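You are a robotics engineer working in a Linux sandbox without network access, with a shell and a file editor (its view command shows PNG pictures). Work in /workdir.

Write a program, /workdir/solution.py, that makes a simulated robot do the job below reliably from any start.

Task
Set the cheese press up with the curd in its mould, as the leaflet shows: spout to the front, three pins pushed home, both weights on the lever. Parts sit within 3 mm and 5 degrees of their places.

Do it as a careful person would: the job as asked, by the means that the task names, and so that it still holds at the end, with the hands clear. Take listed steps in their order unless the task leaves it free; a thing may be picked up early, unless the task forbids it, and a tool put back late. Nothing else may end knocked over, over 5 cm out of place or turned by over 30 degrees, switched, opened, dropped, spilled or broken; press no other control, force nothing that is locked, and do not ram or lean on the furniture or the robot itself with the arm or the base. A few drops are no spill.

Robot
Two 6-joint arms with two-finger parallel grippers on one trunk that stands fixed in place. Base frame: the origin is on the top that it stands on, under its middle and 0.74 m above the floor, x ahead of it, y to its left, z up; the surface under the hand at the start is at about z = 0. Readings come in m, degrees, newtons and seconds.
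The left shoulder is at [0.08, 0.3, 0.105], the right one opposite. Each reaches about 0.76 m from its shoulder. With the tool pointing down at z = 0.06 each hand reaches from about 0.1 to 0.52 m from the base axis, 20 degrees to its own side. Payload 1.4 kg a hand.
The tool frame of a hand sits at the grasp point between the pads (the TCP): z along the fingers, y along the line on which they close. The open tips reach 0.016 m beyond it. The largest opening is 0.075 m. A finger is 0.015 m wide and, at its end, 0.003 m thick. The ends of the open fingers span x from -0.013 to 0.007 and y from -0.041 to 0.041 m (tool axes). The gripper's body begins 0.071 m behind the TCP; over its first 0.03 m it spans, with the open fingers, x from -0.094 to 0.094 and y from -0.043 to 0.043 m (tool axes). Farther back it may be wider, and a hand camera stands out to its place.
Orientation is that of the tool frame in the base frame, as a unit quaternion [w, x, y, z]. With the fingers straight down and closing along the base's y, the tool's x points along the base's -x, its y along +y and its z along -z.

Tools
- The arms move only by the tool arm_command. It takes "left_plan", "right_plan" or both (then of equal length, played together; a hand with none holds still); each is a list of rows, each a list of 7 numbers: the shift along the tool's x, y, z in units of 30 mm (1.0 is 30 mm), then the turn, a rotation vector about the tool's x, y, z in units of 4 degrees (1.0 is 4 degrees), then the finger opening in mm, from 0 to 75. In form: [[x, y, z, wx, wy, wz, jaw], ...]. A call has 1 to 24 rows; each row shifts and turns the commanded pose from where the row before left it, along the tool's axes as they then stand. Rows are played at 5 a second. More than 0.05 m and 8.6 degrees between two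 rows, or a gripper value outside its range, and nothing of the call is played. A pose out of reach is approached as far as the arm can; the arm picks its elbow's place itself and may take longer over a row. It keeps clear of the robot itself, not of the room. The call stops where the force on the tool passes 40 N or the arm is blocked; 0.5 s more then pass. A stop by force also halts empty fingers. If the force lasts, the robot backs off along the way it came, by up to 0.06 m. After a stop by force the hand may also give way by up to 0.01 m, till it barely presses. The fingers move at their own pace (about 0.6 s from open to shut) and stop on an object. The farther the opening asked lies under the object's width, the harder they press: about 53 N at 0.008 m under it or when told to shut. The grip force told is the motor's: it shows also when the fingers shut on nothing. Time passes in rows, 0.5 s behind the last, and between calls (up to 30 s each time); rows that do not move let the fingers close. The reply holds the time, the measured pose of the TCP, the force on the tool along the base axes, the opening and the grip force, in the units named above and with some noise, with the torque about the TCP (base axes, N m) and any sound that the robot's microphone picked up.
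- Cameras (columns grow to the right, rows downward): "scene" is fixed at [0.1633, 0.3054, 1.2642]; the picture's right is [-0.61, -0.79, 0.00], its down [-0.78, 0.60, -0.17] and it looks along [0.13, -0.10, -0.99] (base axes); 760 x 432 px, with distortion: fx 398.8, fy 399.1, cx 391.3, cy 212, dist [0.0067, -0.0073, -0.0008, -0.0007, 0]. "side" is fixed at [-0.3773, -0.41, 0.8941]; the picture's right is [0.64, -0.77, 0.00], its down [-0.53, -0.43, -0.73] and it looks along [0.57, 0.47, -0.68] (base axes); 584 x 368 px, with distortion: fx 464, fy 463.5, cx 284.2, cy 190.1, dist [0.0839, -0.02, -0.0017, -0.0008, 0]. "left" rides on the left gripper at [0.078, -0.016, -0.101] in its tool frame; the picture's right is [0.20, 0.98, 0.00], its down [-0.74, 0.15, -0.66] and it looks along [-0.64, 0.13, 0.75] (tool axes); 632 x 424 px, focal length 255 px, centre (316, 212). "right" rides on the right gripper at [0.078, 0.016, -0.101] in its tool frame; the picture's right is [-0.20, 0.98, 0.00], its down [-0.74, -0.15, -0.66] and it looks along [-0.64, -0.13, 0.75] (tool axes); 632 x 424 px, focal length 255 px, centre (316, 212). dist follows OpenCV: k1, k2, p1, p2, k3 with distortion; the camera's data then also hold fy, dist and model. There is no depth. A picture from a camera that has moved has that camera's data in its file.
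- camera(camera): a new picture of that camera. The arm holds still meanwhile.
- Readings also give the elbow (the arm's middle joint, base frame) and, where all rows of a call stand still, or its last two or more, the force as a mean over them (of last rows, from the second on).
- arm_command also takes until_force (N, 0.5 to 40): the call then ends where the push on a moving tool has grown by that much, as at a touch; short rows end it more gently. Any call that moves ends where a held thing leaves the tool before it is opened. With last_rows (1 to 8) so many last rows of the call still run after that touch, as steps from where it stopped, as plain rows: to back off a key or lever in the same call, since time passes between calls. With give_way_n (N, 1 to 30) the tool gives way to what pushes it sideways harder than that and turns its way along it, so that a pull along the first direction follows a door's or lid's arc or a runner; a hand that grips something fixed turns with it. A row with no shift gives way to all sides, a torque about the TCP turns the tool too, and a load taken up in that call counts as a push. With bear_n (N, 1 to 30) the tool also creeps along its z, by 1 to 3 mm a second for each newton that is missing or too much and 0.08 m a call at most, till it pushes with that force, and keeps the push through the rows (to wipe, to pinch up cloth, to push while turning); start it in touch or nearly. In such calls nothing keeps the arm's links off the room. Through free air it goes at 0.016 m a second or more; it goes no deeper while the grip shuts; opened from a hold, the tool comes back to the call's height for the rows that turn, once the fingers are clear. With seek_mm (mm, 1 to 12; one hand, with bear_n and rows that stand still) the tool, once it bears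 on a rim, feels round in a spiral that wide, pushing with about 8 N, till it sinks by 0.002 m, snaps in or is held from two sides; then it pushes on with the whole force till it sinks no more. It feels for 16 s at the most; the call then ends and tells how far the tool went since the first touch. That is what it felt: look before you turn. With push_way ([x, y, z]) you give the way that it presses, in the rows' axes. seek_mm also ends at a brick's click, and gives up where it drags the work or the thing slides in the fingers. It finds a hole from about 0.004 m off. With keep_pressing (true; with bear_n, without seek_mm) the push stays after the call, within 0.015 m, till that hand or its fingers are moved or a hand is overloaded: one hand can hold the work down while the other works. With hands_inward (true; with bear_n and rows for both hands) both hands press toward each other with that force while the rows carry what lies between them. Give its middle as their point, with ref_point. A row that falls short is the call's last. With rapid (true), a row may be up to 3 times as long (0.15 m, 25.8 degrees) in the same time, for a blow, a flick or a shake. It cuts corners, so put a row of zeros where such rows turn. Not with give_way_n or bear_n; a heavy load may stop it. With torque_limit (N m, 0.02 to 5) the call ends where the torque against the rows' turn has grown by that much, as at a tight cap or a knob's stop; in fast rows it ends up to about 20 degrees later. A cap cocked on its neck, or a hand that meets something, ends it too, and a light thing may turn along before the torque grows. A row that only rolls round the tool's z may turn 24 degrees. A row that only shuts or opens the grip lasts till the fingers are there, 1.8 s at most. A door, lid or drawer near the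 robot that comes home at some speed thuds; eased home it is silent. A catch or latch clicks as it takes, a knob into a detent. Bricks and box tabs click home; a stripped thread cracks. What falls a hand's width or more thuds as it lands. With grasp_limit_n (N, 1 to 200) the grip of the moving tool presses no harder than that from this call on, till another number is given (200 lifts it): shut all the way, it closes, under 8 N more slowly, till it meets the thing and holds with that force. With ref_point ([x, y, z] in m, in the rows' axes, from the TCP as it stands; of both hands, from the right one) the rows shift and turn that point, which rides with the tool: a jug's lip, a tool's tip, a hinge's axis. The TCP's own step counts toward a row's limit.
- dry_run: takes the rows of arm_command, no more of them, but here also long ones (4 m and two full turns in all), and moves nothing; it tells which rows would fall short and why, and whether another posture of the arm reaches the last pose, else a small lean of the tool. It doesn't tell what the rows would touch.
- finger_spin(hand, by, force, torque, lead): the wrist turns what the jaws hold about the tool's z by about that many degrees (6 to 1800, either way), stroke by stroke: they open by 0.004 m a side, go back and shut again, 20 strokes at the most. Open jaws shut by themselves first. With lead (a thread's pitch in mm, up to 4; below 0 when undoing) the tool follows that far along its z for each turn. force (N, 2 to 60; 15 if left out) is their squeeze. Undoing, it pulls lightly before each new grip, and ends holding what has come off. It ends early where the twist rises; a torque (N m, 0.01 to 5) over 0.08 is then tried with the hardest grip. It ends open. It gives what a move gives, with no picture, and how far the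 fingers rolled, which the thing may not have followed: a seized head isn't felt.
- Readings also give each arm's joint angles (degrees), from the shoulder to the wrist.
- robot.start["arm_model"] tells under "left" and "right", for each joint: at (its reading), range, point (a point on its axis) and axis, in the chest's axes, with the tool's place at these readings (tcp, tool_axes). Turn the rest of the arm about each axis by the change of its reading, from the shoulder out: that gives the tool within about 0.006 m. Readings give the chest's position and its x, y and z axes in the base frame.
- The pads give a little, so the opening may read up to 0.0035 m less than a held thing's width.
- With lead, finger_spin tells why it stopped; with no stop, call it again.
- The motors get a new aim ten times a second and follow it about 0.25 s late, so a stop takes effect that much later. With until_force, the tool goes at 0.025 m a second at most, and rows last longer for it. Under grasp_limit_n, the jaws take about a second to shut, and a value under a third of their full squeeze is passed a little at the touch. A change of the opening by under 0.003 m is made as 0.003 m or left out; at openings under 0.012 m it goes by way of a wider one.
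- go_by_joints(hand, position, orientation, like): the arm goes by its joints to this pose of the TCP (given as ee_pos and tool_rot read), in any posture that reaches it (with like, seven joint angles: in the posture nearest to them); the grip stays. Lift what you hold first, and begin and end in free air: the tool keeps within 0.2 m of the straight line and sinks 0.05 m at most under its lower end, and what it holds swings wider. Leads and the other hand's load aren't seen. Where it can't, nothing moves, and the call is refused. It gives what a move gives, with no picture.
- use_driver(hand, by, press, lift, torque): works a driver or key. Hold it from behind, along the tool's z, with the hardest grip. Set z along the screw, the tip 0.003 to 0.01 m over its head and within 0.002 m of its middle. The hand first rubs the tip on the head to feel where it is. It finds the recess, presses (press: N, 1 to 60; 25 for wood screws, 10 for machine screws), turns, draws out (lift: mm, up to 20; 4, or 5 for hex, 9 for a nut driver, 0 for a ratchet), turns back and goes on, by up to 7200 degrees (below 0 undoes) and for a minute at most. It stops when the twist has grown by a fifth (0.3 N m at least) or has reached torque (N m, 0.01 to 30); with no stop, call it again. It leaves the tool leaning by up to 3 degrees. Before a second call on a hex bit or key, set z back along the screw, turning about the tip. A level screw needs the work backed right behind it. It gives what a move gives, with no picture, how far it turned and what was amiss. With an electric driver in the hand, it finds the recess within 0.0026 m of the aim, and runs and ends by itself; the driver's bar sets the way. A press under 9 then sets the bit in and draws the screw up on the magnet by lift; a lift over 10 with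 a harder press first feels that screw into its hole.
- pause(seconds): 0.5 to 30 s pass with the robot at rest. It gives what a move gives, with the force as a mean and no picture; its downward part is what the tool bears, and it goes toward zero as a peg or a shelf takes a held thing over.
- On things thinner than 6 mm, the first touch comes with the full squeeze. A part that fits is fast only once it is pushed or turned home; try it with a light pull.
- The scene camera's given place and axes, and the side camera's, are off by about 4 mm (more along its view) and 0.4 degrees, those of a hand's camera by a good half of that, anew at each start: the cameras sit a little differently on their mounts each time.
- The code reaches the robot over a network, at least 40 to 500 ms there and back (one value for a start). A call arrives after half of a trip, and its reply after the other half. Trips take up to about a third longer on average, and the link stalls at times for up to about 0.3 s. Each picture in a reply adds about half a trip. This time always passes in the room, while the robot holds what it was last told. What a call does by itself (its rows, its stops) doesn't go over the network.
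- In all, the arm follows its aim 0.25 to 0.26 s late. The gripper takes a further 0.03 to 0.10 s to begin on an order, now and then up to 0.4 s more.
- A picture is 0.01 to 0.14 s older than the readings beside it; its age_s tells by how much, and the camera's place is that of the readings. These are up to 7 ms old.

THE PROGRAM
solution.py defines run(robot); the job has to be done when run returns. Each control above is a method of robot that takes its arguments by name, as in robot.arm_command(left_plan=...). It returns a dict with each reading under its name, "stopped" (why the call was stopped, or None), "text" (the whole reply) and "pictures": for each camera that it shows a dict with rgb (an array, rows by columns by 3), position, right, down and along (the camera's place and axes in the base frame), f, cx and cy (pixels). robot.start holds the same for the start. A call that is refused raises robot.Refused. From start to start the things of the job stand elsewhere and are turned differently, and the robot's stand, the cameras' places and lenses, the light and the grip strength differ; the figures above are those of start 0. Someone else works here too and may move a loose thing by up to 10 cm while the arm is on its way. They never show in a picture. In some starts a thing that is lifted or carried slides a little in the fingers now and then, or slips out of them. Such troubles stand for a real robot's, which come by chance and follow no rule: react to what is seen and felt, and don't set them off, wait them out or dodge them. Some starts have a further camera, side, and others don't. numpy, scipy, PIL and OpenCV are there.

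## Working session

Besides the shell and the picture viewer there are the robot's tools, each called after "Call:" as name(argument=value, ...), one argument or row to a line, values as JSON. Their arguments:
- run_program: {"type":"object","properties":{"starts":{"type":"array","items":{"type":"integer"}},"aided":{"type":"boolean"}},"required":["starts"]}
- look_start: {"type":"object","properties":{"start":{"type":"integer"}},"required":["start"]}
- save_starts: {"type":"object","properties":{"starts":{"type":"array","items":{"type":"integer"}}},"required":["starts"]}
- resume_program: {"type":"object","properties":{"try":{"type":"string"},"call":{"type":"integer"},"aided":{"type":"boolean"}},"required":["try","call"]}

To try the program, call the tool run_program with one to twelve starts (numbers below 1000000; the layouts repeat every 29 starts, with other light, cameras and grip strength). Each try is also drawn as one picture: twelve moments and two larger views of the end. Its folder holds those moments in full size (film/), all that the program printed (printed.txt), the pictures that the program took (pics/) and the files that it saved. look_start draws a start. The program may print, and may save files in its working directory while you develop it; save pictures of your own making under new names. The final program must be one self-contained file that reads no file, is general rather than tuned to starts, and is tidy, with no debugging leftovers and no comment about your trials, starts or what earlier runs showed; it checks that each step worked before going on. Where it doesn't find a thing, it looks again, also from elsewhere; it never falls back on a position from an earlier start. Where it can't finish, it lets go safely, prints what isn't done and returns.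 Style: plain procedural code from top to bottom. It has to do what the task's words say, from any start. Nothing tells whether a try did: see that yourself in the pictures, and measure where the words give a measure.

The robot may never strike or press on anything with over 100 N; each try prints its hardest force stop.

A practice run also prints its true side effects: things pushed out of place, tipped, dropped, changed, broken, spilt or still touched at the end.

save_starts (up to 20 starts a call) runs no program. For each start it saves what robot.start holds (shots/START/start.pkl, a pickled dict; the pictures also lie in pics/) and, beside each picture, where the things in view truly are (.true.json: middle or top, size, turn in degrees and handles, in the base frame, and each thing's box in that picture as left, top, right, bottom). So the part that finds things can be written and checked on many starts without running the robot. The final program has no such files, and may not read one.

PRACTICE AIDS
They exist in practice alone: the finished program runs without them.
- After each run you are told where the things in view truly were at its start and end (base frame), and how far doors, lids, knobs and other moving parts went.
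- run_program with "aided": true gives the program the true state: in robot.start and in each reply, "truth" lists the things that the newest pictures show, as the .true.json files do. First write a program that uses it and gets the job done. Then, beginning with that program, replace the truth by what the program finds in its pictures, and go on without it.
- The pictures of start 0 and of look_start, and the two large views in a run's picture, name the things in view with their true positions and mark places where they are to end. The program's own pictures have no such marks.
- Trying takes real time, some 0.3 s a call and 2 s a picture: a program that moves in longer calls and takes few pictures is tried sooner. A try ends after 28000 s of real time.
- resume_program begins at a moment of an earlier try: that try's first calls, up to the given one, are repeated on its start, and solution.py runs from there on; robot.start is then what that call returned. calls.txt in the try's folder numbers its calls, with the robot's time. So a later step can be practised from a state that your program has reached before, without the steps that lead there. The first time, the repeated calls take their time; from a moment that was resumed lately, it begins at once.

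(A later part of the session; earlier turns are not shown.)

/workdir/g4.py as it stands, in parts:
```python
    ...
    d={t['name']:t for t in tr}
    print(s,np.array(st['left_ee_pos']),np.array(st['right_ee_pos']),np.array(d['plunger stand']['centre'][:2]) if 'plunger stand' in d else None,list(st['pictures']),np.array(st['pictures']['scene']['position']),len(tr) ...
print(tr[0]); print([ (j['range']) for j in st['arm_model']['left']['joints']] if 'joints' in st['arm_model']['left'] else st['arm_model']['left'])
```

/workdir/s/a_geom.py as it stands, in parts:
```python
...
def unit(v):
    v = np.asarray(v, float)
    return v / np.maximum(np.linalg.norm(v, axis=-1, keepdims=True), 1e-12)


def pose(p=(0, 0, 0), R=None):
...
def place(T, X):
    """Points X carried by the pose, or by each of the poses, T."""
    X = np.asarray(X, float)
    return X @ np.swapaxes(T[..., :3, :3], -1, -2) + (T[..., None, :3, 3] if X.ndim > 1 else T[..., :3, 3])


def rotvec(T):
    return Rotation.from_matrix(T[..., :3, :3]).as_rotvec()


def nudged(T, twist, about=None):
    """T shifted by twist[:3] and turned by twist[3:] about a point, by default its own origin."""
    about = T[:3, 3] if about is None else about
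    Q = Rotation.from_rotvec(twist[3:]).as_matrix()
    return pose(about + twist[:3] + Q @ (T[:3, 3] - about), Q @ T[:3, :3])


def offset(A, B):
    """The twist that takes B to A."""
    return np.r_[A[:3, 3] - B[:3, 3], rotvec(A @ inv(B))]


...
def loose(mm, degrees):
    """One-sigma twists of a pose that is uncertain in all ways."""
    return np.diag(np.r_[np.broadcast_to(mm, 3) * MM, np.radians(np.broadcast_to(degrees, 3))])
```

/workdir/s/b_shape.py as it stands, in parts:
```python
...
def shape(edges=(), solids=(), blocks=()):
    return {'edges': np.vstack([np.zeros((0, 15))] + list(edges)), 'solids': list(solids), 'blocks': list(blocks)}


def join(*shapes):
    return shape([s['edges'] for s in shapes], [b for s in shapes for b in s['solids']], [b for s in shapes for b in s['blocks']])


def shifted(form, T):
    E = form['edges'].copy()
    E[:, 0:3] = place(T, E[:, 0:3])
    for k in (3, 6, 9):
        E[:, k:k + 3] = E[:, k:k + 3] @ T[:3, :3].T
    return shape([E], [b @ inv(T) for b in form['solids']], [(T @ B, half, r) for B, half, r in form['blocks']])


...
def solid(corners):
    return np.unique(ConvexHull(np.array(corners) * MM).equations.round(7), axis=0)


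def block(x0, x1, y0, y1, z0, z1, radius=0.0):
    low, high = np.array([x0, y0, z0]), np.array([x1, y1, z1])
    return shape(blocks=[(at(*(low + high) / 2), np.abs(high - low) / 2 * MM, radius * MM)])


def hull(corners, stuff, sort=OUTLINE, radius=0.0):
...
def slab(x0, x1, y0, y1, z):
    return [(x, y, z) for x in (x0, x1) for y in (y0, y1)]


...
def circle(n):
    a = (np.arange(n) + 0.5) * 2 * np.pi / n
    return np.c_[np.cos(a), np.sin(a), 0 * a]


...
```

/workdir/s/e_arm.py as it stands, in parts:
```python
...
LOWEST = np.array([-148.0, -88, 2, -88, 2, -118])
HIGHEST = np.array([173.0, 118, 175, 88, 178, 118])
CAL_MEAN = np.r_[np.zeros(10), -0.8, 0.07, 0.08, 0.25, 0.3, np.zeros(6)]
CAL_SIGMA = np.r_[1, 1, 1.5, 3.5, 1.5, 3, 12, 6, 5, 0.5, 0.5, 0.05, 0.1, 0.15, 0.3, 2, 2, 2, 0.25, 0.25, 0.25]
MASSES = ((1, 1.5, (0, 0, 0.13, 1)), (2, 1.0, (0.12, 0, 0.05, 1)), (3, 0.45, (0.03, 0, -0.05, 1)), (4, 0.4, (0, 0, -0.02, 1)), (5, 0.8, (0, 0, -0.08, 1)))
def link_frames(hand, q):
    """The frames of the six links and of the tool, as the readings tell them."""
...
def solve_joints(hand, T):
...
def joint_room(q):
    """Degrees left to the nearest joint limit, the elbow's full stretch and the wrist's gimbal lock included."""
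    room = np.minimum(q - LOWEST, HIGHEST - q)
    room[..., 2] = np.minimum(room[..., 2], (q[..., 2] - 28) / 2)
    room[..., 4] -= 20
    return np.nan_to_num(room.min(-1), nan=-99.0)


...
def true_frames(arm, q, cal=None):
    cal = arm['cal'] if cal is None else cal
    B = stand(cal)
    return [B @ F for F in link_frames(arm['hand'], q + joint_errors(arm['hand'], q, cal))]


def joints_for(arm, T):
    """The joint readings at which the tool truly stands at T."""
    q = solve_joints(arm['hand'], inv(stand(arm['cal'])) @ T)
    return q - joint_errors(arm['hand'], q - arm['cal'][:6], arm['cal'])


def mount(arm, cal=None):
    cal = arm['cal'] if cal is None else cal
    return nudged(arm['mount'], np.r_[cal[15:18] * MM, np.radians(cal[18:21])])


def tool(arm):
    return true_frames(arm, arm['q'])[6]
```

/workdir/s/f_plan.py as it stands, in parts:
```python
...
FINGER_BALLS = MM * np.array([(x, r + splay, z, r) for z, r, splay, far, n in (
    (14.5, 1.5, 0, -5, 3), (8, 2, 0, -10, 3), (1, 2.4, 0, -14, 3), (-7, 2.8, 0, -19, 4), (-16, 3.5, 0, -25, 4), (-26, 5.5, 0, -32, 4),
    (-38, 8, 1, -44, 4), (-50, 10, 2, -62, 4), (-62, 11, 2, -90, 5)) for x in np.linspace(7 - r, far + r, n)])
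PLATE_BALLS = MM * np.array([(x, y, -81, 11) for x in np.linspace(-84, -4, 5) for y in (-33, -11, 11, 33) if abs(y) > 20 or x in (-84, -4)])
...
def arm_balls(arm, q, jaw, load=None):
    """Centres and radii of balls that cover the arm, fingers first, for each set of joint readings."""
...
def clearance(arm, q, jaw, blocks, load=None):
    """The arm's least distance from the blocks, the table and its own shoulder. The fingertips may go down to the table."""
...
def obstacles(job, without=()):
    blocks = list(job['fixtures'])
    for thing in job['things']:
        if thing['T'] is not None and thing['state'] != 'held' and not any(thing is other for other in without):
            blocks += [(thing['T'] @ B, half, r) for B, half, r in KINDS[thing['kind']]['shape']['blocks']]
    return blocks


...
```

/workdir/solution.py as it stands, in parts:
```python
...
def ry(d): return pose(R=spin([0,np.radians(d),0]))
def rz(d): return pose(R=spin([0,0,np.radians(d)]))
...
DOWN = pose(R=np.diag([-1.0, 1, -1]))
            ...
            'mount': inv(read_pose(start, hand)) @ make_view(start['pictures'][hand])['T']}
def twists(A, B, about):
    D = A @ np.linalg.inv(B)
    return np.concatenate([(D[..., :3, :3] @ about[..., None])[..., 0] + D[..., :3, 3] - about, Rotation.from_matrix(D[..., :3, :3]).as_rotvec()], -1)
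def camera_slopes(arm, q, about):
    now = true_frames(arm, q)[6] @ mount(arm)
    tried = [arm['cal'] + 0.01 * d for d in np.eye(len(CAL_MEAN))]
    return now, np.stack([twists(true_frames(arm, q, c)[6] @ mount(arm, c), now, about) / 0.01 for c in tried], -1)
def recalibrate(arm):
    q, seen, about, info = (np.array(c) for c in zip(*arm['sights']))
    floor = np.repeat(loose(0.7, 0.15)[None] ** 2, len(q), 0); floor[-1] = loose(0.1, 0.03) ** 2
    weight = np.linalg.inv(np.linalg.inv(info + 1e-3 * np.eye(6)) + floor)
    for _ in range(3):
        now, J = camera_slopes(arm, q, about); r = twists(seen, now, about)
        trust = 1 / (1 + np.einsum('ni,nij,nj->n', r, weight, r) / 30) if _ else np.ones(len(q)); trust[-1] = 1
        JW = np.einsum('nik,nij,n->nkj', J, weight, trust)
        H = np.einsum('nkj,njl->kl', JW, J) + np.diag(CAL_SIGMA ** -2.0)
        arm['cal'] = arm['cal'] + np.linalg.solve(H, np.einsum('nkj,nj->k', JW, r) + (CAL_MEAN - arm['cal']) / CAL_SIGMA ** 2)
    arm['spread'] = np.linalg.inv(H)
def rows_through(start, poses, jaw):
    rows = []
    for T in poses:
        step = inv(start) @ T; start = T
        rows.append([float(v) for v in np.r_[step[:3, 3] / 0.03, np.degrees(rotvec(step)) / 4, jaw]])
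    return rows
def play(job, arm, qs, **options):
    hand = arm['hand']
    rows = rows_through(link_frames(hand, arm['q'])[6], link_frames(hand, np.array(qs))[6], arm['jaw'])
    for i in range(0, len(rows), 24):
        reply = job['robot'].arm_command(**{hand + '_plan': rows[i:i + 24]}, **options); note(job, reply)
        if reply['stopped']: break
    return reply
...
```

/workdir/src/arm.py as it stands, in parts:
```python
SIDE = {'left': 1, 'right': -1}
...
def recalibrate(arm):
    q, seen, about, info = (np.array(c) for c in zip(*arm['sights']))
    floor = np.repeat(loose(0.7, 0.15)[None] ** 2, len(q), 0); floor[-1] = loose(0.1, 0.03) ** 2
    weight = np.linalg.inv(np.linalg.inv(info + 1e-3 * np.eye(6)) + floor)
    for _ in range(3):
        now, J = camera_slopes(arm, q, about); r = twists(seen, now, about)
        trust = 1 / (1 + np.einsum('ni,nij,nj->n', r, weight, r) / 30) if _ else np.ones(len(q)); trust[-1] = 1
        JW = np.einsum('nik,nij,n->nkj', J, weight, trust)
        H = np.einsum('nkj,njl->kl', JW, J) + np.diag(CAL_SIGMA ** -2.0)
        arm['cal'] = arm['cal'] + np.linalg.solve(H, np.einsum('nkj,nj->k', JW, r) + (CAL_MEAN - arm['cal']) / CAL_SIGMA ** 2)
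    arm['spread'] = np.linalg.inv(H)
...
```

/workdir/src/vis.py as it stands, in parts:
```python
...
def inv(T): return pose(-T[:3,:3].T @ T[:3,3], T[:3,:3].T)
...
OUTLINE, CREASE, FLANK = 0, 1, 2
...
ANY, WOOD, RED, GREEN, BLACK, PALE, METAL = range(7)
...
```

```bash
cd /workdir
cat > s/d_vision.py <<'E'
# ---------------------------------------------------------------- fitting shapes to pictures

def make_view(picture):
    U, _, V = np.linalg.svd(np.array([picture['right'], picture['down'], picture['along']], float).T)
    smooth = cv2.GaussianBlur(picture['rgb'].astype(np.float32) / 255, (0, 0), 0.6)
    return {'T': pose(picture['position'], U @ V), 'f': np.array([picture['f'], picture.get('fy', picture['f'])]),
            'c': np.array([picture['cx'], picture['cy']]) - 0.5, 'dist': np.array(picture.get('dist', np.zeros(5))),
            'lab': cv2.cvtColor(smooth, cv2.COLOR_RGB2Lab), 'fingers': []}


def pixels(view, Y):
    """Where points, given in the camera's own frame, show in its picture."""
    z = np.maximum(Y[..., 2], 1e-3)
    x, y = Y[..., 0] / z, Y[..., 1] / z
    if view['dist'].any():
        k1, k2, p1, p2, k3 = view['dist']
        r = np.minimum(x * x + y * y, 2.0)
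        d = 1 + r * (k1 + r * (k2 + r * k3))
        x, y = x * d + 2 * p1 * x * y + p2 * (r + 2 * x * x), y * d + p1 * (r + 2 * y * y) + 2 * p2 * x * y
    return np.stack([x, y], -1) * view['f'] + view['c']


def hidden(eye, X, solids):
    out, D = np.zeros(len(X), bool), X - eye
    for planes in solids:
        b = D @ planes[:, :3].T
        b[np.abs(b) < 1e-9] = 1e-9
        t = -(planes[:, :3] @ eye + planes[:, 3] + 0.6 * MM) / b
        out |= np.where(b < 0, t, 0).max(1).clip(0) < np.where(b > 0, t, 1).min(1).clip(None, 1)
    return out


def contour(E, eye):
    """The edge points as the eye sees them, their outward normals, and which are outline and which a crease."""
    along, ray = E[:, 3:6], E[:, 0:3] - eye
    across = ray - along * np.sum(ray * along, -1, keepdims=True)
    distance = np.linalg.norm(across, axis=-1, keepdims=True)
    u, mean = across / distance, E[:, 6:9] + E[:, 9:12]
    out = np.cross(along, u)
    out *= np.where(np.sum(out * mean, -1, keepdims=True) < 0, -1, 1)
    k = np.minimum(E[:, 12:13] / distance, 0.9)
    out = out * np.sqrt(1 - k * k) - u * k
    face1, face2 = np.sum(E[:, 6:9] * u, -1), np.sum(E[:, 9:12] * u, -1)
    outline = (E[:, 13] == FLANK) | (face1 * face2 < 0)
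    crease = (E[:, 13] == CREASE) & (face1 < -0.15) & (face2 < -0.15)
    return E[:, 0:3] + E[:, 12:13] * np.where(crease[..., None], unit(mean), out), out, outline, crease


def soft(x):
    return np.clip(0.5 + x, 0, 1)


def likeness(lab, stuff):
    """How well colours suit materials, from 0 to 1."""
    L, a, b = lab[..., 0], lab[..., 1], lab[..., 2]
    return np.select([stuff == WOOD, stuff == RED, stuff == GREEN, stuff == BLACK, stuff == PALE],
                     [soft((b - 4 - 0.06 * L) / 5) * soft((1.3 * b + 4 - a) / 6), soft((a - 14) / 8) * soft((a - 0.9 * b) / 6), soft((-a - 10) / 6),
                      soft((32 - L) / 10) * soft((b + 12) / 6) * soft((8 - b) / 6), soft((L - 30) / 15) * soft((b + 12) / 6)], 1.0)


def probe(view, camera, form, blockers, reach):
    """Colour profiles across each visible edge point of the shape, reach pixels to either side."""
    E, eye, back = form['edges'], camera[:3, 3], inv(camera)
    X, out, outline, crease = contour(E, eye)
    Y = place(back, X)
    uv, size = pixels(view, Y), view['lab'].shape[1::-1]
    seen = np.flatnonzero((outline | crease) & (Y[:, 2] > 0.02 + 0.002 * reach) & (uv > 4).all(1) & (uv < np.subtract(size, 5)).all(1))
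    lift = outline * (0.4 * MM + 0.42 * E[:, 12] * (E[:, 13] != FLANK))
    seen = seen[~hidden(eye, X[seen] + out[seen] * lift[seen, None], form['solids'])]
    seen = seen[~hidden(eye, X[seen], blockers)]
    if len(seen) < 3:
        return None
    X, uv, stuff = X[seen], uv[seen], E[seen, 14:15]
    slopes = np.stack([pixels(view, Y[seen] + 1e-5 * back[:3, k]) - uv for k in range(3)], -1) / 1e-5
    along = unit(np.einsum('nij,nj->ni', slopes, E[seen, 3:6]))
    normal = np.c_[-along[:, 1], along[:, 0]]
    normal *= np.where(np.einsum('ni,nij,nj->n', normal, slopes, out[seen]) < 0, -1, 1)[:, None]
    d = np.arange(-2 * reach - 5, 2 * reach + 6) * 0.5
    grids = [(uv[:, None] + d[:, None] * normal[:, None] + s * along[:, None]).astype(np.float32) for s in (-1, 0, 1)]
    profile = sum(cv2.remap(view['lab'], g, None, cv2.INTER_CUBIC, borderMode=cv2.BORDER_REPLICATE) for g in grids) / 3
    step = np.linalg.norm((profile[:, 7:-3] - profile[:, 3:-7]) * (0.7, 1, 1), axis=2)
    like = np.maximum(likeness(profile[:, 1:-9], stuff), likeness(profile[:, 9:-1], stuff) * ~outline[seen, None])
    return {'X': X, 'uv': uv, 'slope': np.einsum('ni,nij->nj', normal, slopes), 'step': step, 'like': like, 'd': d[5:-5]}


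def nearest_edges(found, expected, width):
    """For each profile, the place and the strength of the best edge near the expected place."""
    g = found['step']
    mid = g[:, 1:-1]
    where = found['d'][1:-1] + 0.25 * (g[:, :-2] - g[:, 2:]) / np.minimum(g[:, :-2] - 2 * mid + g[:, 2:], -1e-6)
    power = mid / (mid + 10) * found['like'][:, 1:-1] * ((mid >= g[:, :-2]) & (mid > g[:, 2:]) & (mid > 3))
    best = np.arange(len(g)), np.argmax(power / (1 + ((where - expected[:, None]) / width) ** 2), 1)
    return where[best], power[best]


def rough_step(found, J):
    """The step that brings most edge points onto edges, by a random search that narrows down."""
    rng = np.random.default_rng(0)
    pick = rng.permutation(len(J))[:260]
    J, g, like = J[pick], found['step'][pick], found['like'][pick]
    n, k = g.shape[1], J.shape[1]
    power = np.zeros(g.shape, np.float32)
    power[:, 1:-1] = (np.maximum(g - 2, 0) / (g + 8) * like)[:, 1:-1] * ((g[:, 1:-1] >= g[:, :-2]) & (g[:, 1:-1] > g[:, 2:]))
    root = np.linalg.cholesky(inv(J.T @ J / len(J) + np.eye(k)))
    width = max(1.5, np.sqrt(np.mean(np.sum(J * J, 1))) / 4)
    tried = np.vstack([np.zeros(k), rng.normal(size=(1500, k))])
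    while True:
        S = power.copy()
        for s in range(1, min(int(3 * width), n - 1) + 1):
            fade = np.float32(np.exp(-0.28 * (s / width) ** 2))
            S[:, s:] = np.maximum(S[:, s:], power[:, :-s] * fade)
            S[:, :-s] = np.maximum(S[:, :-s], power[:, s:] * fade)
        S[:, 0] = S[:, -1] = 0
        cells = np.clip(np.rint(2 * tried @ J.T).astype(int) + n // 2, 0, n - 1) + np.arange(len(J)) * n
        best = tried[np.argsort(0.004 * np.sum(tried ** 2, 1) - S.ravel()[cells].mean(1))[:30]]
        if width <= 1:
            return best[0]
        tried = np.vstack([best, best[rng.integers(0, 30, 600)] + rng.normal(size=(600, k)) @ root.T * width * 0.45])
        width *= 0.75


def align(views, form, blockers, about, basis, reaches):
    """The rigid move of a shape that fits it to the pictures. The basis holds its one-sigma twists about a point."""
    k = basis.shape[1]
    z = np.zeros(k)
    for reach in reaches:
        move = nudged(np.eye(4), basis @ z, about)
        back = inv(move)
        probes = [probe(view, back @ view['T'], form, [planes @ move for planes in blockers + view['fingers']], reach) for view in views]
        probes = [p for p in probes if p]
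        if not probes:
            return {'move': np.eye(4), 'share': 0.0, 'count': 0, 'visible': 0, 'info': np.eye(k)}
        found = dict({key: np.concatenate([p[key] for p in probes]) for key in ('X', 'slope', 'step', 'like')}, d=probes[0]['d'])
        J = np.c_[found['slope'] @ back[:3, :3], np.cross(found['X'] - about, found['slope']) @ back[:3, :3]] @ basis
        step = rough_step(found, J) if reach > 6 else np.zeros(k)
        for width in (2.0, 1.2, 0.8, 0.8) if reach > 3 else (1.0, 0.7, 0.6, 0.6):
            where, power = nearest_edges(found, J @ step, 1.5 * width)
            miss = where - J @ step
            weight = 2 * power / (1 + (miss / width) ** 2) ** 2
            info = (J.T * weight) @ J + np.eye(k)
            step = step + np.linalg.solve(info, J.T @ (weight * miss) - z - step)
        z = z + step
    good = (np.abs(miss) < 1) & (power > 0.15)
    return {'move': nudged(np.eye(4), basis @ z, about), 'share': good.mean(), 'count': good.sum(), 'visible': len(good), 'info': info}


def finger_shape(gap):
    """The two fingers at this opening (mm) and the gripper's body, in the tool frame."""
    tip = [(7, 0, 15.5), (7, 1.6, 15.5), (-3, 0, 15.5), (-3, 1.6, 15.5)]
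    knee = [(7, 0, -12), (7, 6.4, -12), (-20, 0, -12), (-20, 3, -12)]
    root = [(7, 2.4, -50), (7, 22.5, -50), (-48, 2.4, -50), (-48, 12, -50)]
    foot = [(7, 3, -68), (7, 23.5, -68), (-90, 3, -68), (-90, 18, -68)]
    parts = [shape(solids=[solid(slab(-94, 6, -45, 45, -66) + slab(-94, 6, -45, 45, -200))])]
    for s in (1, -1):
        for k, corners in enumerate((tip + knee, knee + root, root + foot)):
            part = hull((np.array(corners) + (0, gap / 2, 0)) * (1, s, 1), BLACK)
            upright = np.abs(part['edges'][:, 5]) > 0.3
            parts.append(dict(part, edges=part['edges'][(k < 2) & (upright | (part['edges'][:, 2] > 0.01))]))
    return join(*parts)


E
cat >> dev.py <<'E'
def draw(view,forms,rgb,s=2,im=None,col=(0,255,0),blockers=()):
    if im is None: im=cv2.resize((255*(rgb[...,::-1]/255.)**0.7).astype(np.uint8),None,fx=s,fy=s,interpolation=cv2.INTER_CUBIC)
    for f in forms:
        pr=probe(view,view['T'],f,list(blockers)+view['fingers'],2)
        if pr is None: continue
        for p in pr['uv']: cv2.circle(im,tuple(((p+0.5)*s*16-8).astype(int)),int(16*max(1,s/3)),col,-1,cv2.LINE_AA,4)
    return im
def rpose(r,h):
    w,x,y,z=r[h+'_tool_rot']; return pose(r[h+'_ee_pos'],Rotation.from_quat([x,y,z,w]).as_matrix())
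def start_of(s): return pickle.load(open(f'/workdir/shots/{s}/start.pkl','rb'))
E
cat > g5.py <<'E'
exec(open('dev.py').read())
F=finger_shape(75); out=[];ims=[]
for s in range(29):
    st=start_of(s)
    for h in SIDE:
        v=make_view(st['pictures'][h]); v['T']=inv(rpose(st,h))@v['T']
        f=align([v],F,[],v['T'][:3,3],loose(2.5,0.25),(16,7,4,3))
        d=offset(f['move']@np.eye(4),np.eye(4))*[1e3,1e3,1e3,57.3,57.3,57.3]; d[1]*=SIDE[h]
        out.append(np.r_[d,f['share'],f['count']])
        if s in(0,5): ims.append(draw(v,[shifted(F,f['move'])],st['pictures'][h]['rgb'],3)[::-1,::-1][270:830,330:1600])
out=np.array(out); g=out[:,6]>0.6; print(g.sum(),out[g].mean(0),out[g].std(0),np.sort(out[:,6])[:10])
cv2.imwrite('v/a.png',np.vstack(ims[:2]))
E
OMP_NUM_THREADS=1 python3 g5.py
```

```text
15 [-0.871  0.077  3.092  0.022  0.103 -0.012  0.63  49.133] [1.402 1.795 1.249 0.045 0.024 0.042 0.023 1.784] [0.231 0.244 0.333 0.346 0.385 0.412 0.425 0.462 0.487 0.487]
```

View /workdir/v/a.png

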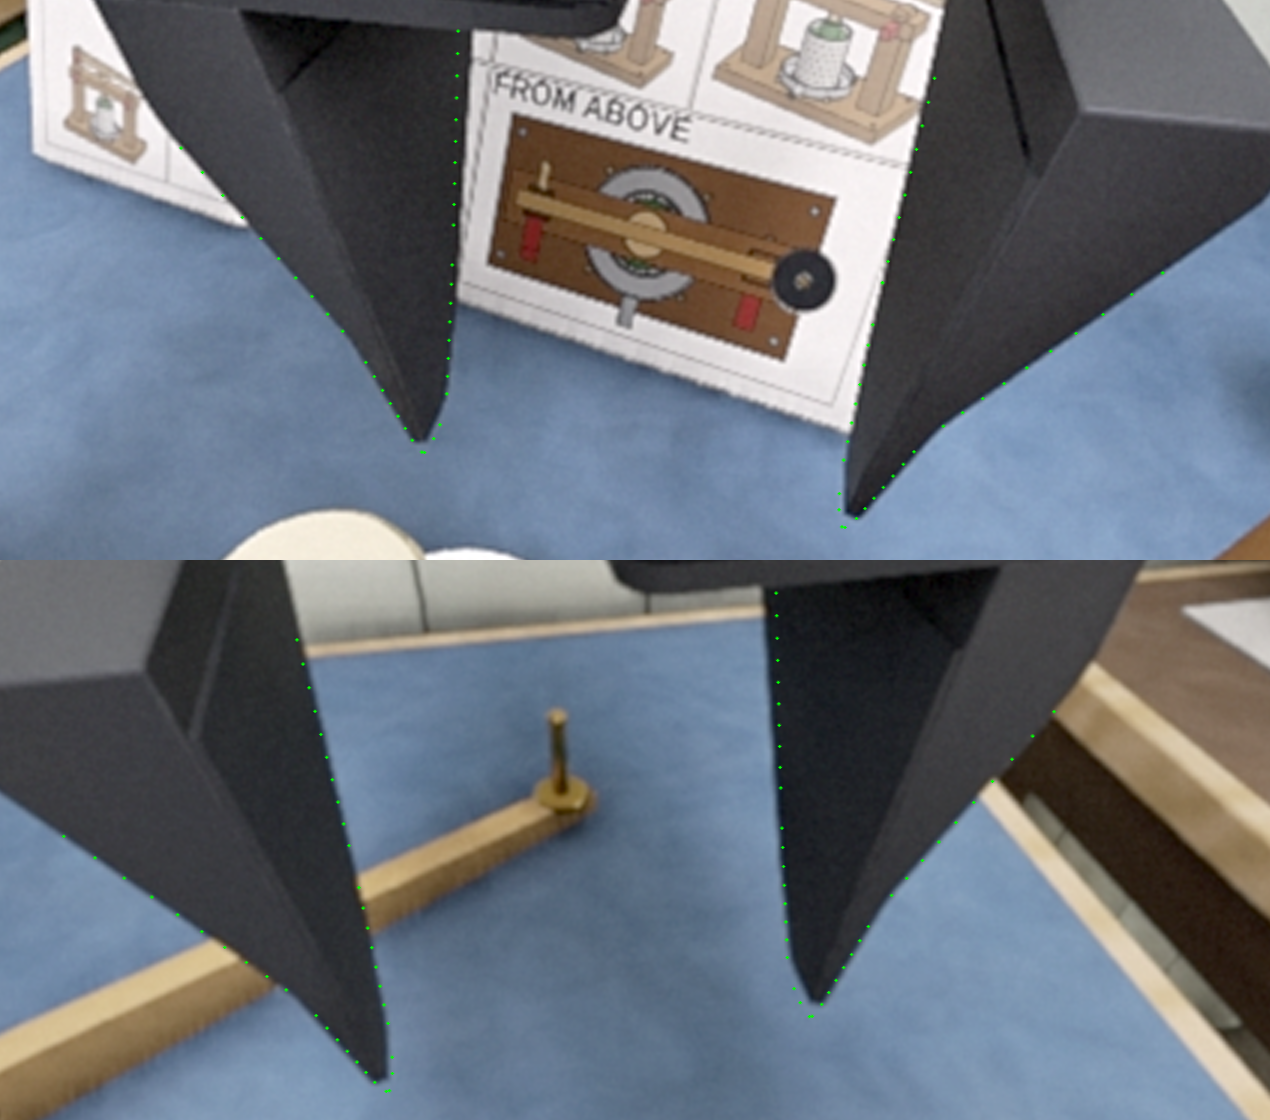

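```bash
cd /workdir; cat > fit.py <<'E'
# dev tool: joint refinement of shape parameters. obs = list of dict(views,T,basis,blockers,arg)
from scipy.spatial import cKDTree
def refine_params(build,P,sig,obs,iters=4,reach0=(10,5,3),minshare=0.4,verbose=True):
    names=list(sig); P=dict(P); P0=dict(P)
    for it in range(iters):
        H=np.diag([1/sig[n]**2 for n in names]); g=np.array([(P0[n]-P[n])/sig[n]**2 for n in names]); cache={}; sh=[];res=[]
        for o in obs:
            form=lambda PP,a: cache.setdefault((tuple(PP.values()),a),None) or cache.__setitem__((tuple(PP.values()),a),build(PP,a)) or cache[(tuple(PP.values()),a)]
            about=o.get('about',o['T'][:3,3]); args=o.get('args',[None]*len(o['views']))
            if len(set(args))==1:
                f=align(o['views'],shifted(form(P,args[0]),o['T']),o.get('blockers',[]),about,o['basis'],reach0)
            else: f=align(o['views'][:1],shifted(form(P,args[0]),o['T']),[],about,o['basis'],reach0)
            sh.append(f['share']); T=f['move']@o['T']; o['fit']=T; o['share']=f['share']
            if f['share']<minshare: continue
            z=np.linalg.lstsq(o['basis'],np.r_[place(f['move'],about)-about,rotvec(f['move'])],rcond=None)[0]
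            Jp,Jz,R,W=[],[],[],[]
            for v,a in zip(o['views'],args):
                S=shifted(form(P,a),T); pr=probe(v,v['T'],S,o.get('blockers',[])+v['fingers'],5)
                if not pr: continue
                where,power=nearest_edges(pr,np.zeros(len(pr['X'])),2.0)
                E0=S['edges']; X0=contour(E0,v['T'][:3,3])[0]; idx=cKDTree(X0).query(pr['X'])[1]
                cols=[]
                for n in names:
                    E1=shifted(form(dict(P,**{n:P[n]+0.01}),a),T)['edges']; X1=contour(E1,v['T'][:3,3])[0]
                    d,j=cKDTree(X1).query(X0[idx]); cols.append(np.sum((X1[j]-X0[idx])*pr['slope'],1)/0.01*(d<1e-4))
                Jp.append(np.array(cols).T); Jz.append(np.c_[pr['slope'],np.cross(pr['X']-about,pr['slope'])]@o['basis']); R.append(where); W.append(power/(1+(where/(2.5 if it<2 else 1.0))**2)**2*2)
            Jp,Jz,R,W=np.vstack(Jp),np.vstack(Jz),np.concatenate(R),np.concatenate(W); res.append(np.sqrt(np.sum(W*R*R)/W.sum()))
            A=(Jz.T*W)@Jz+np.eye(Jz.shape[1]); B=(Jp.T*W)@Jz; bz=Jz.T@(W*R)-z
            H+=(Jp.T*W)@Jp-B@np.linalg.solve(A,B.T); g+=Jp.T@(W*R)-B@np.linalg.solve(A,bz)
        d=np.linalg.solve(H,g)
        for n,x in zip(names,d): P[n]+=x
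        if verbose: print(it,'share',np.round(np.median(sh),2),'used',len(res),'/',len(obs),'rms',np.round(np.mean(res),2))
    print({n:f'{P[n]:.2f}+-{s:.2f}' for n,s in zip(names,np.sqrt(np.diag(inv(H))))})
    return P
E
cat > g6.py <<'E'
exec(open('dev.py').read()); exec(open('fit.py').read())
def build(p,gap):
    tip=[(p['xt'],0,p['zf']),(p['xt'],p['t0'],p['zf']),(p['xb'],0,p['zb']),(p['xb'],p['t0'],p['zb'])]
    knee=[(7,0,p['zk']),(7,p['t1'],p['zk']),(p['x1'],0,p['zk']),(p['x1'],3,p['zk'])]
    root=[(7,2.4,-46),(7,p['t2'],-46),(p['x2'],2.4,-46),(p['x2'],12,-46)]
    foot=[(7,3,-68),(7,23.5,-68),(-90,3,-68),(-90,18,-68)]
    parts=[shape(solids=[solid(slab(-94,6,-45,45,-66)+slab(-94,6,-45,45,-200))])]
    for s in(1,-1):
        for k,c in enumerate((tip+knee,knee+root,root+foot)):
            part=hull((np.array(c)+(0,gap/2,0))*(1,s,1),BLACK); upright=np.abs(part['edges'][:,5])>0.5
            parts.append(dict(part,edges=part['edges'][(k<2)&(upright|(part['edges'][:,2]>0.01))]))
    return join(*parts)
obs=[]
for s in range(29):
    st=start_of(s)
    for h in SIDE:
        v=make_view(st['pictures'][h]); v['T']=inv(rpose(st,h))@v['T']
        obs.append(dict(views=[v],T=np.eye(4),about=v['T'][:3,3],basis=loose(2.2,0.22),args=[round(st[h+'_finger_gap']*1e3)],h=h))
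out,own=pickle.load(open('runs/006_start8/log.pkl','rb')); vs=[]
for rgb,g,M0,M in own:
    v=make_view(dict(st['pictures']['left'],rgb=rgb)); v['T']=M0; vs.append(v)
obs.append(dict(views=vs,T=np.eye(4),about=M0[:3,3],basis=loose(2.2,0.22),args=[75,50,25,0],h='left'))
P=dict(xt=7,zf=13,t0=1.6,xb=-3,zb=15,zk=-12,t1=6.4,x1=-20,t2=21,x2=-47)
P=refine_params(build,P,{n:3 for n in P},obs,6,(16,7,4,3),0.3)
d=np.array([np.r_[(place(o['fit'],o['about'])-o['about'])*1e3*(1,SIDE[o['h']],1),o['share']] for o in obs]); g=d[:,3]>0.6
print(d[g].mean(0),d[g].std(0),np.sort(d[:,3])[:12],d[-1])
E
OMP_NUM_THREADS=1 python3 g6.py
```

```text
0 share 0.59 used 57 / 59 rms 0.9
1 share 0.96 used 59 / 59 rms 0.35
2 share 0.97 used 59 / 59 rms 0.21
3 share 0.97 used 59 / 59 rms 0.21
4 share 0.97 used 59 / 59 rms 0.21
5 share 0.97 used 59 / 59 rms 0.21
{'xt': '6.08+-0.16', 'zf': '14.04+-0.33', 't0': '2.56+-0.07', 'xb': '-5.85+-0.23', 'zb': '14.56+-0.34', 'zk': '-13.27+-0.37', 't1': '6.64+-0.09', 'x1': '-26.64+-0.26', 't2': '20.30+-0.16', 'x2': '-56.86+-0.27'}
[ 0.213 -0.411  0.354  0.965] [1.816 1.354 1.85  0.054] [0.474 0.487 0.5   0.5   0.564 0.577 0.603 0.872 0.925 0.936 0.949 0.949] [-3.004  0.691  0.164  0.975]
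```

```bash
cd /workdir; python3 - <<'E'
import re
s=open('s/d_vision.py').read()
a=s.index("    tip = [(7, 0, 15.5)"); b=s.index("    foot = ")
s=s[:a]+"""    tip = [(6.1, 0, 14.3), (6.1, 2.55, 14.3), (-5.8, 0, 14.8), (-5.8, 2.55, 14.8)]
    knee = [(7, 0, -13), (7, 6.65, -13), (-26.6, 0, -13), (-26.6, 3, -13)]
    root = [(7, 2.4, -45.8), (7, 20.3, -45.8), (-56.8, 2.4, -45.8), (-56.8, 12, -45.8)]
"""+s[b:]
s=s.replace("foot = [(7, 3, -68), (7, 23.5, -68), (-90, 3, -68), (-90, 18, -68)]","foot = [(7, 3, -68), (7, 25, -68), (7, 25, -54), (-90, 3, -68), (-90, 18, -68)]").replace("> 0.3\n","> 0.5\n")
open('s/d_vision.py','w').write(s)
s=open('s/f_plan.py').read()
s=s.replace("""(14.5, 1.5, 0, -5, 3), (8, 2, 0, -10, 3), (1, 2.4, 0, -14, 3), (-7, 2.8, 0, -19, 4), (-16, 3.5, 0, -25, 4), (-26, 5.5, 0, -32, 4),
    (-38, 8, 1, -44, 4), (-50, 10, 2, -62, 4), (-62, 11, 2, -90, 5))""","""(14.5, 1.5, 0, -6, 3), (8, 2, 0, -11, 3), (1, 2.4, 0, -16, 3), (-7, 2.9, 0, -22, 4), (-16, 3.7, 0, -30, 4), (-26, 5.8, 0, -40, 4),
    (-38, 8, 1, -52, 4), (-50, 10, 2, -66, 4), (-62, 11, 2, -90, 5))""")
s+='''def other_arm(job, arm):
    """Blocks that cover the other arm and what it holds."""
    other = job['arms']['right' if arm['hand'] == 'left' else 'left']
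    P, r = arm_balls(other, other['q'], other['gap'])
    n = len(FINGER_BALLS)
    spots = [(P[i], r[i] + 15 * MM) for i in np.r_[1, 14, 22, 26, 30, 33, n + np.array([1, 14, 22, 26, 30, 33]), len(r) - 20, len(r) - 17, len(r) - 14:len(r)]]
    blocks = [(pose(p), np.full(3, radius), radius) for p, radius in spots]
    if other['holds']:
        blocks += [(tool(other) @ other['grip'] @ B, half, corner) for B, half, corner in KINDS[other['holds']['kind']]['shape']['blocks']]
    return blocks


def carried(arm):
    """Balls of the held thing in the tool frame."""
    if not arm['holds']:
        return None
    balls = KINDS[arm['holds']['kind']]['balls']
    return np.c_[place(arm['grip'], balls[:, :3]), balls[:, 3]]


def route(job, arm, goal):
    """Joint readings that lead to the goal clear of everything, or None. Only near its ends may the way be tight."""
    blocks, load = obstacles(job) + other_arm(job, arm), carried(arm)
    jaw = arm['gap'] if arm['holds'] else max(arm['gap'], arm['jaw'])
    ends = np.array([arm['q'], goal])
    at_ends = clearance(arm, ends, jaw, blocks, load)
    steepest = max(np.cos(np.radians(115)), true_frames(arm, ends)[6][:, 2, 2].max())

    def free(a, b):
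        """How many of the steps from a to b are free, as a share."""
        q = np.linspace(a, b, int(np.abs((b - a) * (1, 1, 1, 0.6, 0.6, 0.6)).max() / 1.5) + 2)
        needed = np.minimum((at_ends - 2 * MM + 0.9 * MM * np.abs(q[:, None] - ends).max(2)).min(1), 25 * MM)
        good = (clearance(arm, q, jaw, blocks, load) >= needed) & (true_frames(arm, q)[6][:, 2, 2] <= steepest + 0.05)
        return 1.0 if good.all() else max(np.argmin(good) - 2, 0) / len(q)

    rng = np.random.default_rng(1)
    trees = [[[ends[0]]], [[ends[1]]]]
    path = list(ends) if free(*ends) == 1 else None
    for i in range(500):
        if path:
            break
        spread = rng.uniform(0.1, 1) * min(15 + i, 45)
        aim = ends[0] + np.clip(rng.uniform(-0.3, 1.3), 0, 1) * (ends[1] - ends[0]) + spread * (rng.normal(size=6) * 0.7 - (0, 0.5, 0.2, 0, 0, 0))
        aim = np.clip(aim, LOWEST + (4, 4, 35, 4, 25, 4), HIGHEST - 4)
        grown = []
        for tree in trees[::1 if i % 2 else -1]:
            branch = min(tree, key=lambda b: np.abs(b[-1] - aim).sum())
            share = free(branch[-1], aim)
            if share > 0:
                aim = branch[-1] + share * (aim - branch[-1])
                tree.append(branch + [aim])
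                grown.append(share)
        if len(grown) == 2 and grown[1] == 1:
            path = trees[0][-1] + trees[1][-1][-2::-1]
    if path is None:
        return None
    for _ in range(25 if len(path) > 2 else 0):
        i, j = np.sort(rng.integers(0, len(path) - 1, 2))
        a, b = (path[k] + rng.uniform() * (path[k + 1] - path[k]) for k in (i, j))
        if i < j and free(a, b) == 1:
            path = path[:i + 1] + [a, b] + path[j + 1:]
    return np.array(path)


'''
open('s/f_plan.py','w').write(s)
s=open('s/e_arm.py').read()
s=s.replace("return nudged(arm['mount'], np.r_[cal[15:18] * MM, np.radians(cal[18:21])])","return nudged(arm['mount'], np.r_[cal[15:18] * MM, np.radians(cal[18:21])], np.zeros(3))")
s=s.replace("0.3, 2, 2, 2, 0.25, 0.25, 0.25]","0.3, 0.6, 0.6, 0.6, 0.25, 0.25, 0.25]")
s+='''def twists(A, B, about):
    D = A @ inv(B)
    return np.concatenate([(D[..., :3, :3] @ about[..., None])[..., 0] + D[..., :3, 3] - about, rotvec(D)], -1)


def camera_slopes(arm, q, about):
    """The hand camera's poses, and how they move with each figure of the calibration."""
    now = true_frames(arm, q)[6] @ mount(arm)
    tried = arm['cal'] + 0.01 * np.eye(len(CAL_MEAN))
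    return now, np.stack([twists(true_frames(arm, q, cal)[6] @ mount(arm, cal), now, about) / 0.01 for cal in tried], -1)


def recalibrate(arm):
    """Fits the calibration to the arm's sights of the press. The newest counts most, as the arm works near it."""
    q, seen, about, info = (np.array(column) for column in zip(*arm['sights']))
    floor = np.repeat(loose(0.7, 0.15)[None] ** 2, len(q), 0)
    floor[-1] = loose(0.1, 0.03) ** 2
    weight = inv(inv(info + 1e-3 * np.eye(6)) + floor)
    for turn in range(3):
        now, J = camera_slopes(arm, q, about)
        miss = twists(seen, now, about)
        trust = 1 / (1 + turn * np.einsum('ni,nij,nj->n', miss, weight, miss) / 60)
        trust[-1] = 1
        JW = np.einsum('nik,nij,n->nkj', J, weight, trust)
        H = np.einsum('nkj,njl->kl', JW, J) + np.diag(CAL_SIGMA ** -2.0)
        arm['cal'] = arm['cal'] + np.linalg.solve(H, np.einsum('nkj,nj->k', JW, miss) + (CAL_MEAN - arm['cal']) / CAL_SIGMA ** 2)
    arm['spread'] = inv(H)


'''
open('s/e_arm.py','w').write(s)
E
cat > s/g_move.py <<'E'
# ---------------------------------------------------------------- moving

class Setback(Exception):
    """A step did not go as meant; the message says how."""


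def read_pose(reply, hand):
    w, x, y, z = reply[hand + '_tool_rot']
    return pose(reply[hand + '_ee_pos'], Rotation.from_quat([x, y, z, w]).as_matrix())


def note(job, reply):
    for hand, arm in job['arms'].items():
        arm['q'] = solve_joints(hand, read_pose(reply, hand))
        arm['gap'] = reply[hand + '_finger_gap'] / MM
        arm['force'] = np.array(reply[hand + '_contact_force'])
    return reply


def new_arm(start, hand):
    given = inv(read_pose(start, hand)) @ make_view(start['pictures'][hand])['T']
    return {'hand': hand, 'given mount': given, 'mount': given, 'cal': CAL_MEAN.copy(), 'spread': np.diag(CAL_SIGMA ** 2), 'sights': [],
            'aim': solve_joints(hand, read_pose(start, hand)), 'lag': np.zeros(6), 'jaw': 75.0, 'holds': None, 'grip': None}


def relax(job, arm):
    """Sets the motors' aim to where the arm stands."""
    T, arm['aim'] = link_frames(arm['hand'], arm['q'])[6], arm['q']
    x, y, z, w = Rotation.from_matrix(T[:3, :3]).as_quat()
    return note(job, job['robot'].go_by_joints(hand=arm['hand'], position=T[:3, 3].tolist(), orientation=[w, x, y, z]))


def play(job, arm, aims, **options):
    """Moves the motors' aim through these joint angles, one to a row."""
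    hand = arm['hand']
    for i in range(0, len(aims), 24):
        T = link_frames(hand, np.vstack([arm['aim'], aims[i:i + 24]]))[6]
        steps = inv(T[:-1]) @ T[1:]
        rows = np.c_[steps[:, :3, 3] / 0.03, np.degrees(rotvec(steps)) / 4, np.full(len(steps), arm['jaw'])]
        reply = note(job, job['robot'].arm_command(**{hand + '_plan': rows.tolist()}, **options))
        arm['aim'] = arm['q'] if reply['stopped'] else aims[i:i + 24][-1]
        if reply['stopped']:
            break
    return reply


def paced(hand, path, step):
    """Rows along a path of joint angles, each moving the tool by about one step at most, gently at both ends."""
    q = np.vstack([np.linspace(a, b, 20, endpoint=False) for a, b in zip(path, path[1:])] + [path[-1]])
    T = link_frames(hand, q)[6]
    steps = inv(T[:-1]) @ T[1:]
    effort = np.maximum(np.linalg.norm(steps[:, :3, 3], axis=1), np.linalg.norm(rotvec(steps), axis=1) * 0.3)
    s = np.r_[0, np.cumsum(effort + 1e-9)]
    pace = np.r_[0.4, np.ones(int(s[-1] / step)), 0.5, 0.2]
    marks = np.cumsum(pace) / pace.sum() * s[-1]
    return np.stack([np.interp(marks, s, q[:, j]) for j in range(6)], -1)


def travel(job, arm, goal):
    """Goes to these joint readings by a free way."""
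    path = route(job, arm, goal)
    if path is None:
        raise Setback('no free way for the %s arm' % arm['hand'])
    reply = play(job, arm, paced(arm['hand'], np.vstack([arm['aim'], path[1:] + arm['lag']]), 0.03))
    if reply['stopped']:
        raise Setback('the %s arm was stopped: %s' % (arm['hand'], reply['stopped']))


def line_to(arm, T):
    now = tool(arm)
    q = joints_for(arm, np.array([nudged(now, offset(T, now) * s) for s in np.linspace(0, 1, 7)]))
    if joint_room(q).min() < -1.5:
        raise Setback('out of the %s arm\'s reach' % arm['hand'])
    return q


def glide(job, arm, T, step=0.015, **options):
    """Moves the tool straight to T."""
    q = line_to(arm, T)
    return play(job, arm, paced(arm['hand'], q + arm['aim'] - q[0], step), **options)


def set_jaw(job, arm, mm, **options):
    arm['jaw'] = float(np.clip(mm, 0, 75))
    return play(job, arm, np.array([arm['aim']] * 2), **options)


# ---------------------------------------------------------------- looking with the hand cameras

def placed(arm, view):
    T = tool(arm)
    view.update(T=T @ mount(arm), fingers=[planes @ inv(T) for planes in finger_shape(arm['gap'])['solids']])
    return view


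def hand_view(job, arm):
    view = make_view(job['robot'].camera(camera=arm['hand'])['pictures'][arm['hand']])
    arm['q'] = solve_joints(arm['hand'], view['T'] @ inv(arm['given mount']))
    return placed(arm, view)


def seat_camera(arm, view):
    """Corrects the camera's place on the gripper by where the fingers show."""
    view = dict(view, T=arm['given mount'], fingers=[])
    fit = align([view], finger_shape(arm['gap']), [], view['T'][:3, 3], loose(2.2, 0.22), (16, 7, 4, 3))
    if fit['share'] > 0.8:
        arm['mount'] = inv(fit['move']) @ arm['given mount']
    return fit['share'] > 0.8


def shape_of(job, thing):
    T = next((tool(arm) @ arm['grip'] for arm in job['arms'].values() if arm['holds'] is thing), thing['T'])
    return shifted(KINDS[thing['kind']]['shape'], T)


def solids(job, without):
    return [planes for thing in job['things'] if thing is not without and thing['T'] is not None for planes in shape_of(job, thing)['solids']]


def sight(job, arm, view):
    """Calibrates the arm by how the press shows in its picture."""
    about, press = tool(arm)[:3, 3], job['press']
    _, J = camera_slopes(arm, arm['q'], about)
    basis = np.linalg.cholesky(J @ arm['spread'] @ J.T + loose(0.8, 0.2) ** 2)
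    doubt = 255 * (np.linalg.norm(basis[3:]) + np.linalg.norm(basis[:3]) / 0.2)
    reaches = (50, 20, 8, 4, 3) if doubt > 15 else (16, 7, 4, 3) if doubt > 5 else (7, 4, 3)
    fit = align([view], shape_of(job, press), solids(job, press), about, basis, reaches)
    log('sight', arm['hand'], fit['share'], fit['count'], doubt, offset(fit['move'] @ pose(about), pose(about)) * SHOW)
    if fit['share'] < 0.55 or fit['count'] < 40:
        return False
    arm['sights'].append((arm['q'], inv(fit['move']) @ view['T'], about, inv(basis).T @ (fit['info'] - np.eye(6)) @ inv(basis) / 3))
    recalibrate(arm)
    placed(arm, view)
    return True


def aimed(p, bearing, tilt):
    """The tool at p, its fingers tilted from straight down toward a bearing, the camera behind them."""
    return pose(p) @ rz(bearing) @ ry(-tilt) @ DOWN


E
cat > dbg.py <<'E'
import pickle
np.set_printoptions(precision=2,suppress=True,linewidth=200)
SHOW=np.array([1e3,1e3,1e3,57.3,57.3,57.3])
def log(*a): print(*[('%.2f'%x if isinstance(x,float) else x) for x in a])
E
cat > x0.py <<'E'
def true_things(tr):
    out=[]
    for t in tr:
        n=t['name']; k=n if n in KINDS else n.split()[-1]
        if k not in KINDS: continue
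        c=np.array(t['centre']);c[2]=t['foot_top_z'][0]; a=t['yaw']
        T=pose(t['centre'])@rz(a+90) if k=='pin' else pose(c)@rz(a+90)@at(13,0,0) if k=='tray' else pose(c)@rz(a+90)
        out.append({'kind':k,'T':T,'state':'loose'})
    return out
PARK=np.array([-110.,-10,100,60,90,0])
def setup(robot,hands=('left','right')):
    st=robot.start
    job={'robot':robot,'arms':{h:new_arm(st,h) for h in SIDE}}; note(job,st)
    job['things']=true_things(st['truth'])
    yp=[t for t in st['truth'] if t['name']=='plunger stand'][0]['centre'][1]-0.0144
    job['press']={'kind':'press','T':pose((0.358,yp,0)),'state':'fixed'}; job['things'].append(job['press'])
    job['fixtures']=block(-70,30,-50,50,0,900,50)['blocks']+block(790,900,-2000,2000,0,2000)['blocks']
    for t in st['truth']:
        if 'leaflet' in t['name']: job['fixtures']+=shifted(block(-210,210,-97,97,0,265),pose(t['centre'][:2]+[0])@rz(t['yaw']))['blocks']
    for h,s in SIDE.items():
        arm=job['arms'][h]; r=relax(job,arm)
        v=placed(arm,make_view(st['pictures'][h])); seat_camera(arm,v); sight(job,arm,placed(arm,v))
        travel(job,arm,PARK)
    for h in hands:
        arm=job['arms'][h]; s=SIDE[h]
        for x,y,z,yaw,tilt in [(0.25,0.15,0.24,-30,30),(0.24,0.02,0.22,-10,25),(0.24,0.05,0.18,-50,15),(0.26,0.16,0.27,-30,38),(0.22,0.25,0.18,-40,15)]:
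            q=joints_for(arm,aimed((x,yp+s*y,z),s*yaw,tilt))
            if joint_room(q[None])[0]<0: continue
            travel(job,arm,q); v=hand_view(job,arm)
            if arm['mount'] is arm['given mount']: seat_camera(arm,v); placed(arm,v)
            sight(job,arm,v)
        log(arm['cal']); travel(job,arm,PARK)
    return job
E
cat > x1.py <<'E'
def run(robot):
    job=setup(robot); R=job['arms']['right']; rng=np.random.default_rng(0); D=[]
    q0=joints_for(R,aimed((0.3,-0.25,0.2),10,30)); travel(job,R,q0)
    for i in range(40):
        a0,m0=R['aim'],R['q']; g=q0+rng.normal(size=6)*(3 if i<12 else 0.6)
        mode=0 if i<24 else 1 if i<32 else 2
        rows=paced('right',np.array([a0,g]),0.015)
        if mode==1: rows=np.vstack([rows]+[g+a*np.array([.5,.5,.7,1,1,1.5]) for a in(1.5,-1.2,0.9,-0.7,0.5,-0.3,0.15,0)])
        if mode==2: rows=np.vstack([rows]+[g+a*np.array([.5,.5,.7,1,1,1.5]) for a in(1,1,-.7,-.7,0.45,.45,-.25,-.25,0.1,0)])
        play(job,R,rows); log(mode,g-m0,R['q']-g,R['force'])
    a=R['q']; r=relax(job,R); print(r['text']); log(R['q']-a)
    r=note(job,robot.pause(seconds=3)); log(R['q']-a)
E
cat > mk.sh <<'E'
#!/bin/sh
cd /workdir; cat s/*.py dbg.py "$@" > solution.py; python3 -c "import ast;ast.parse(open('solution.py').read())"
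E
chmod +x mk.sh; ./mk.sh x0.py x1.py; echo "exec(open('/workdir/dbg.py').read())" >> dev.py
```

```text
(no output)
```

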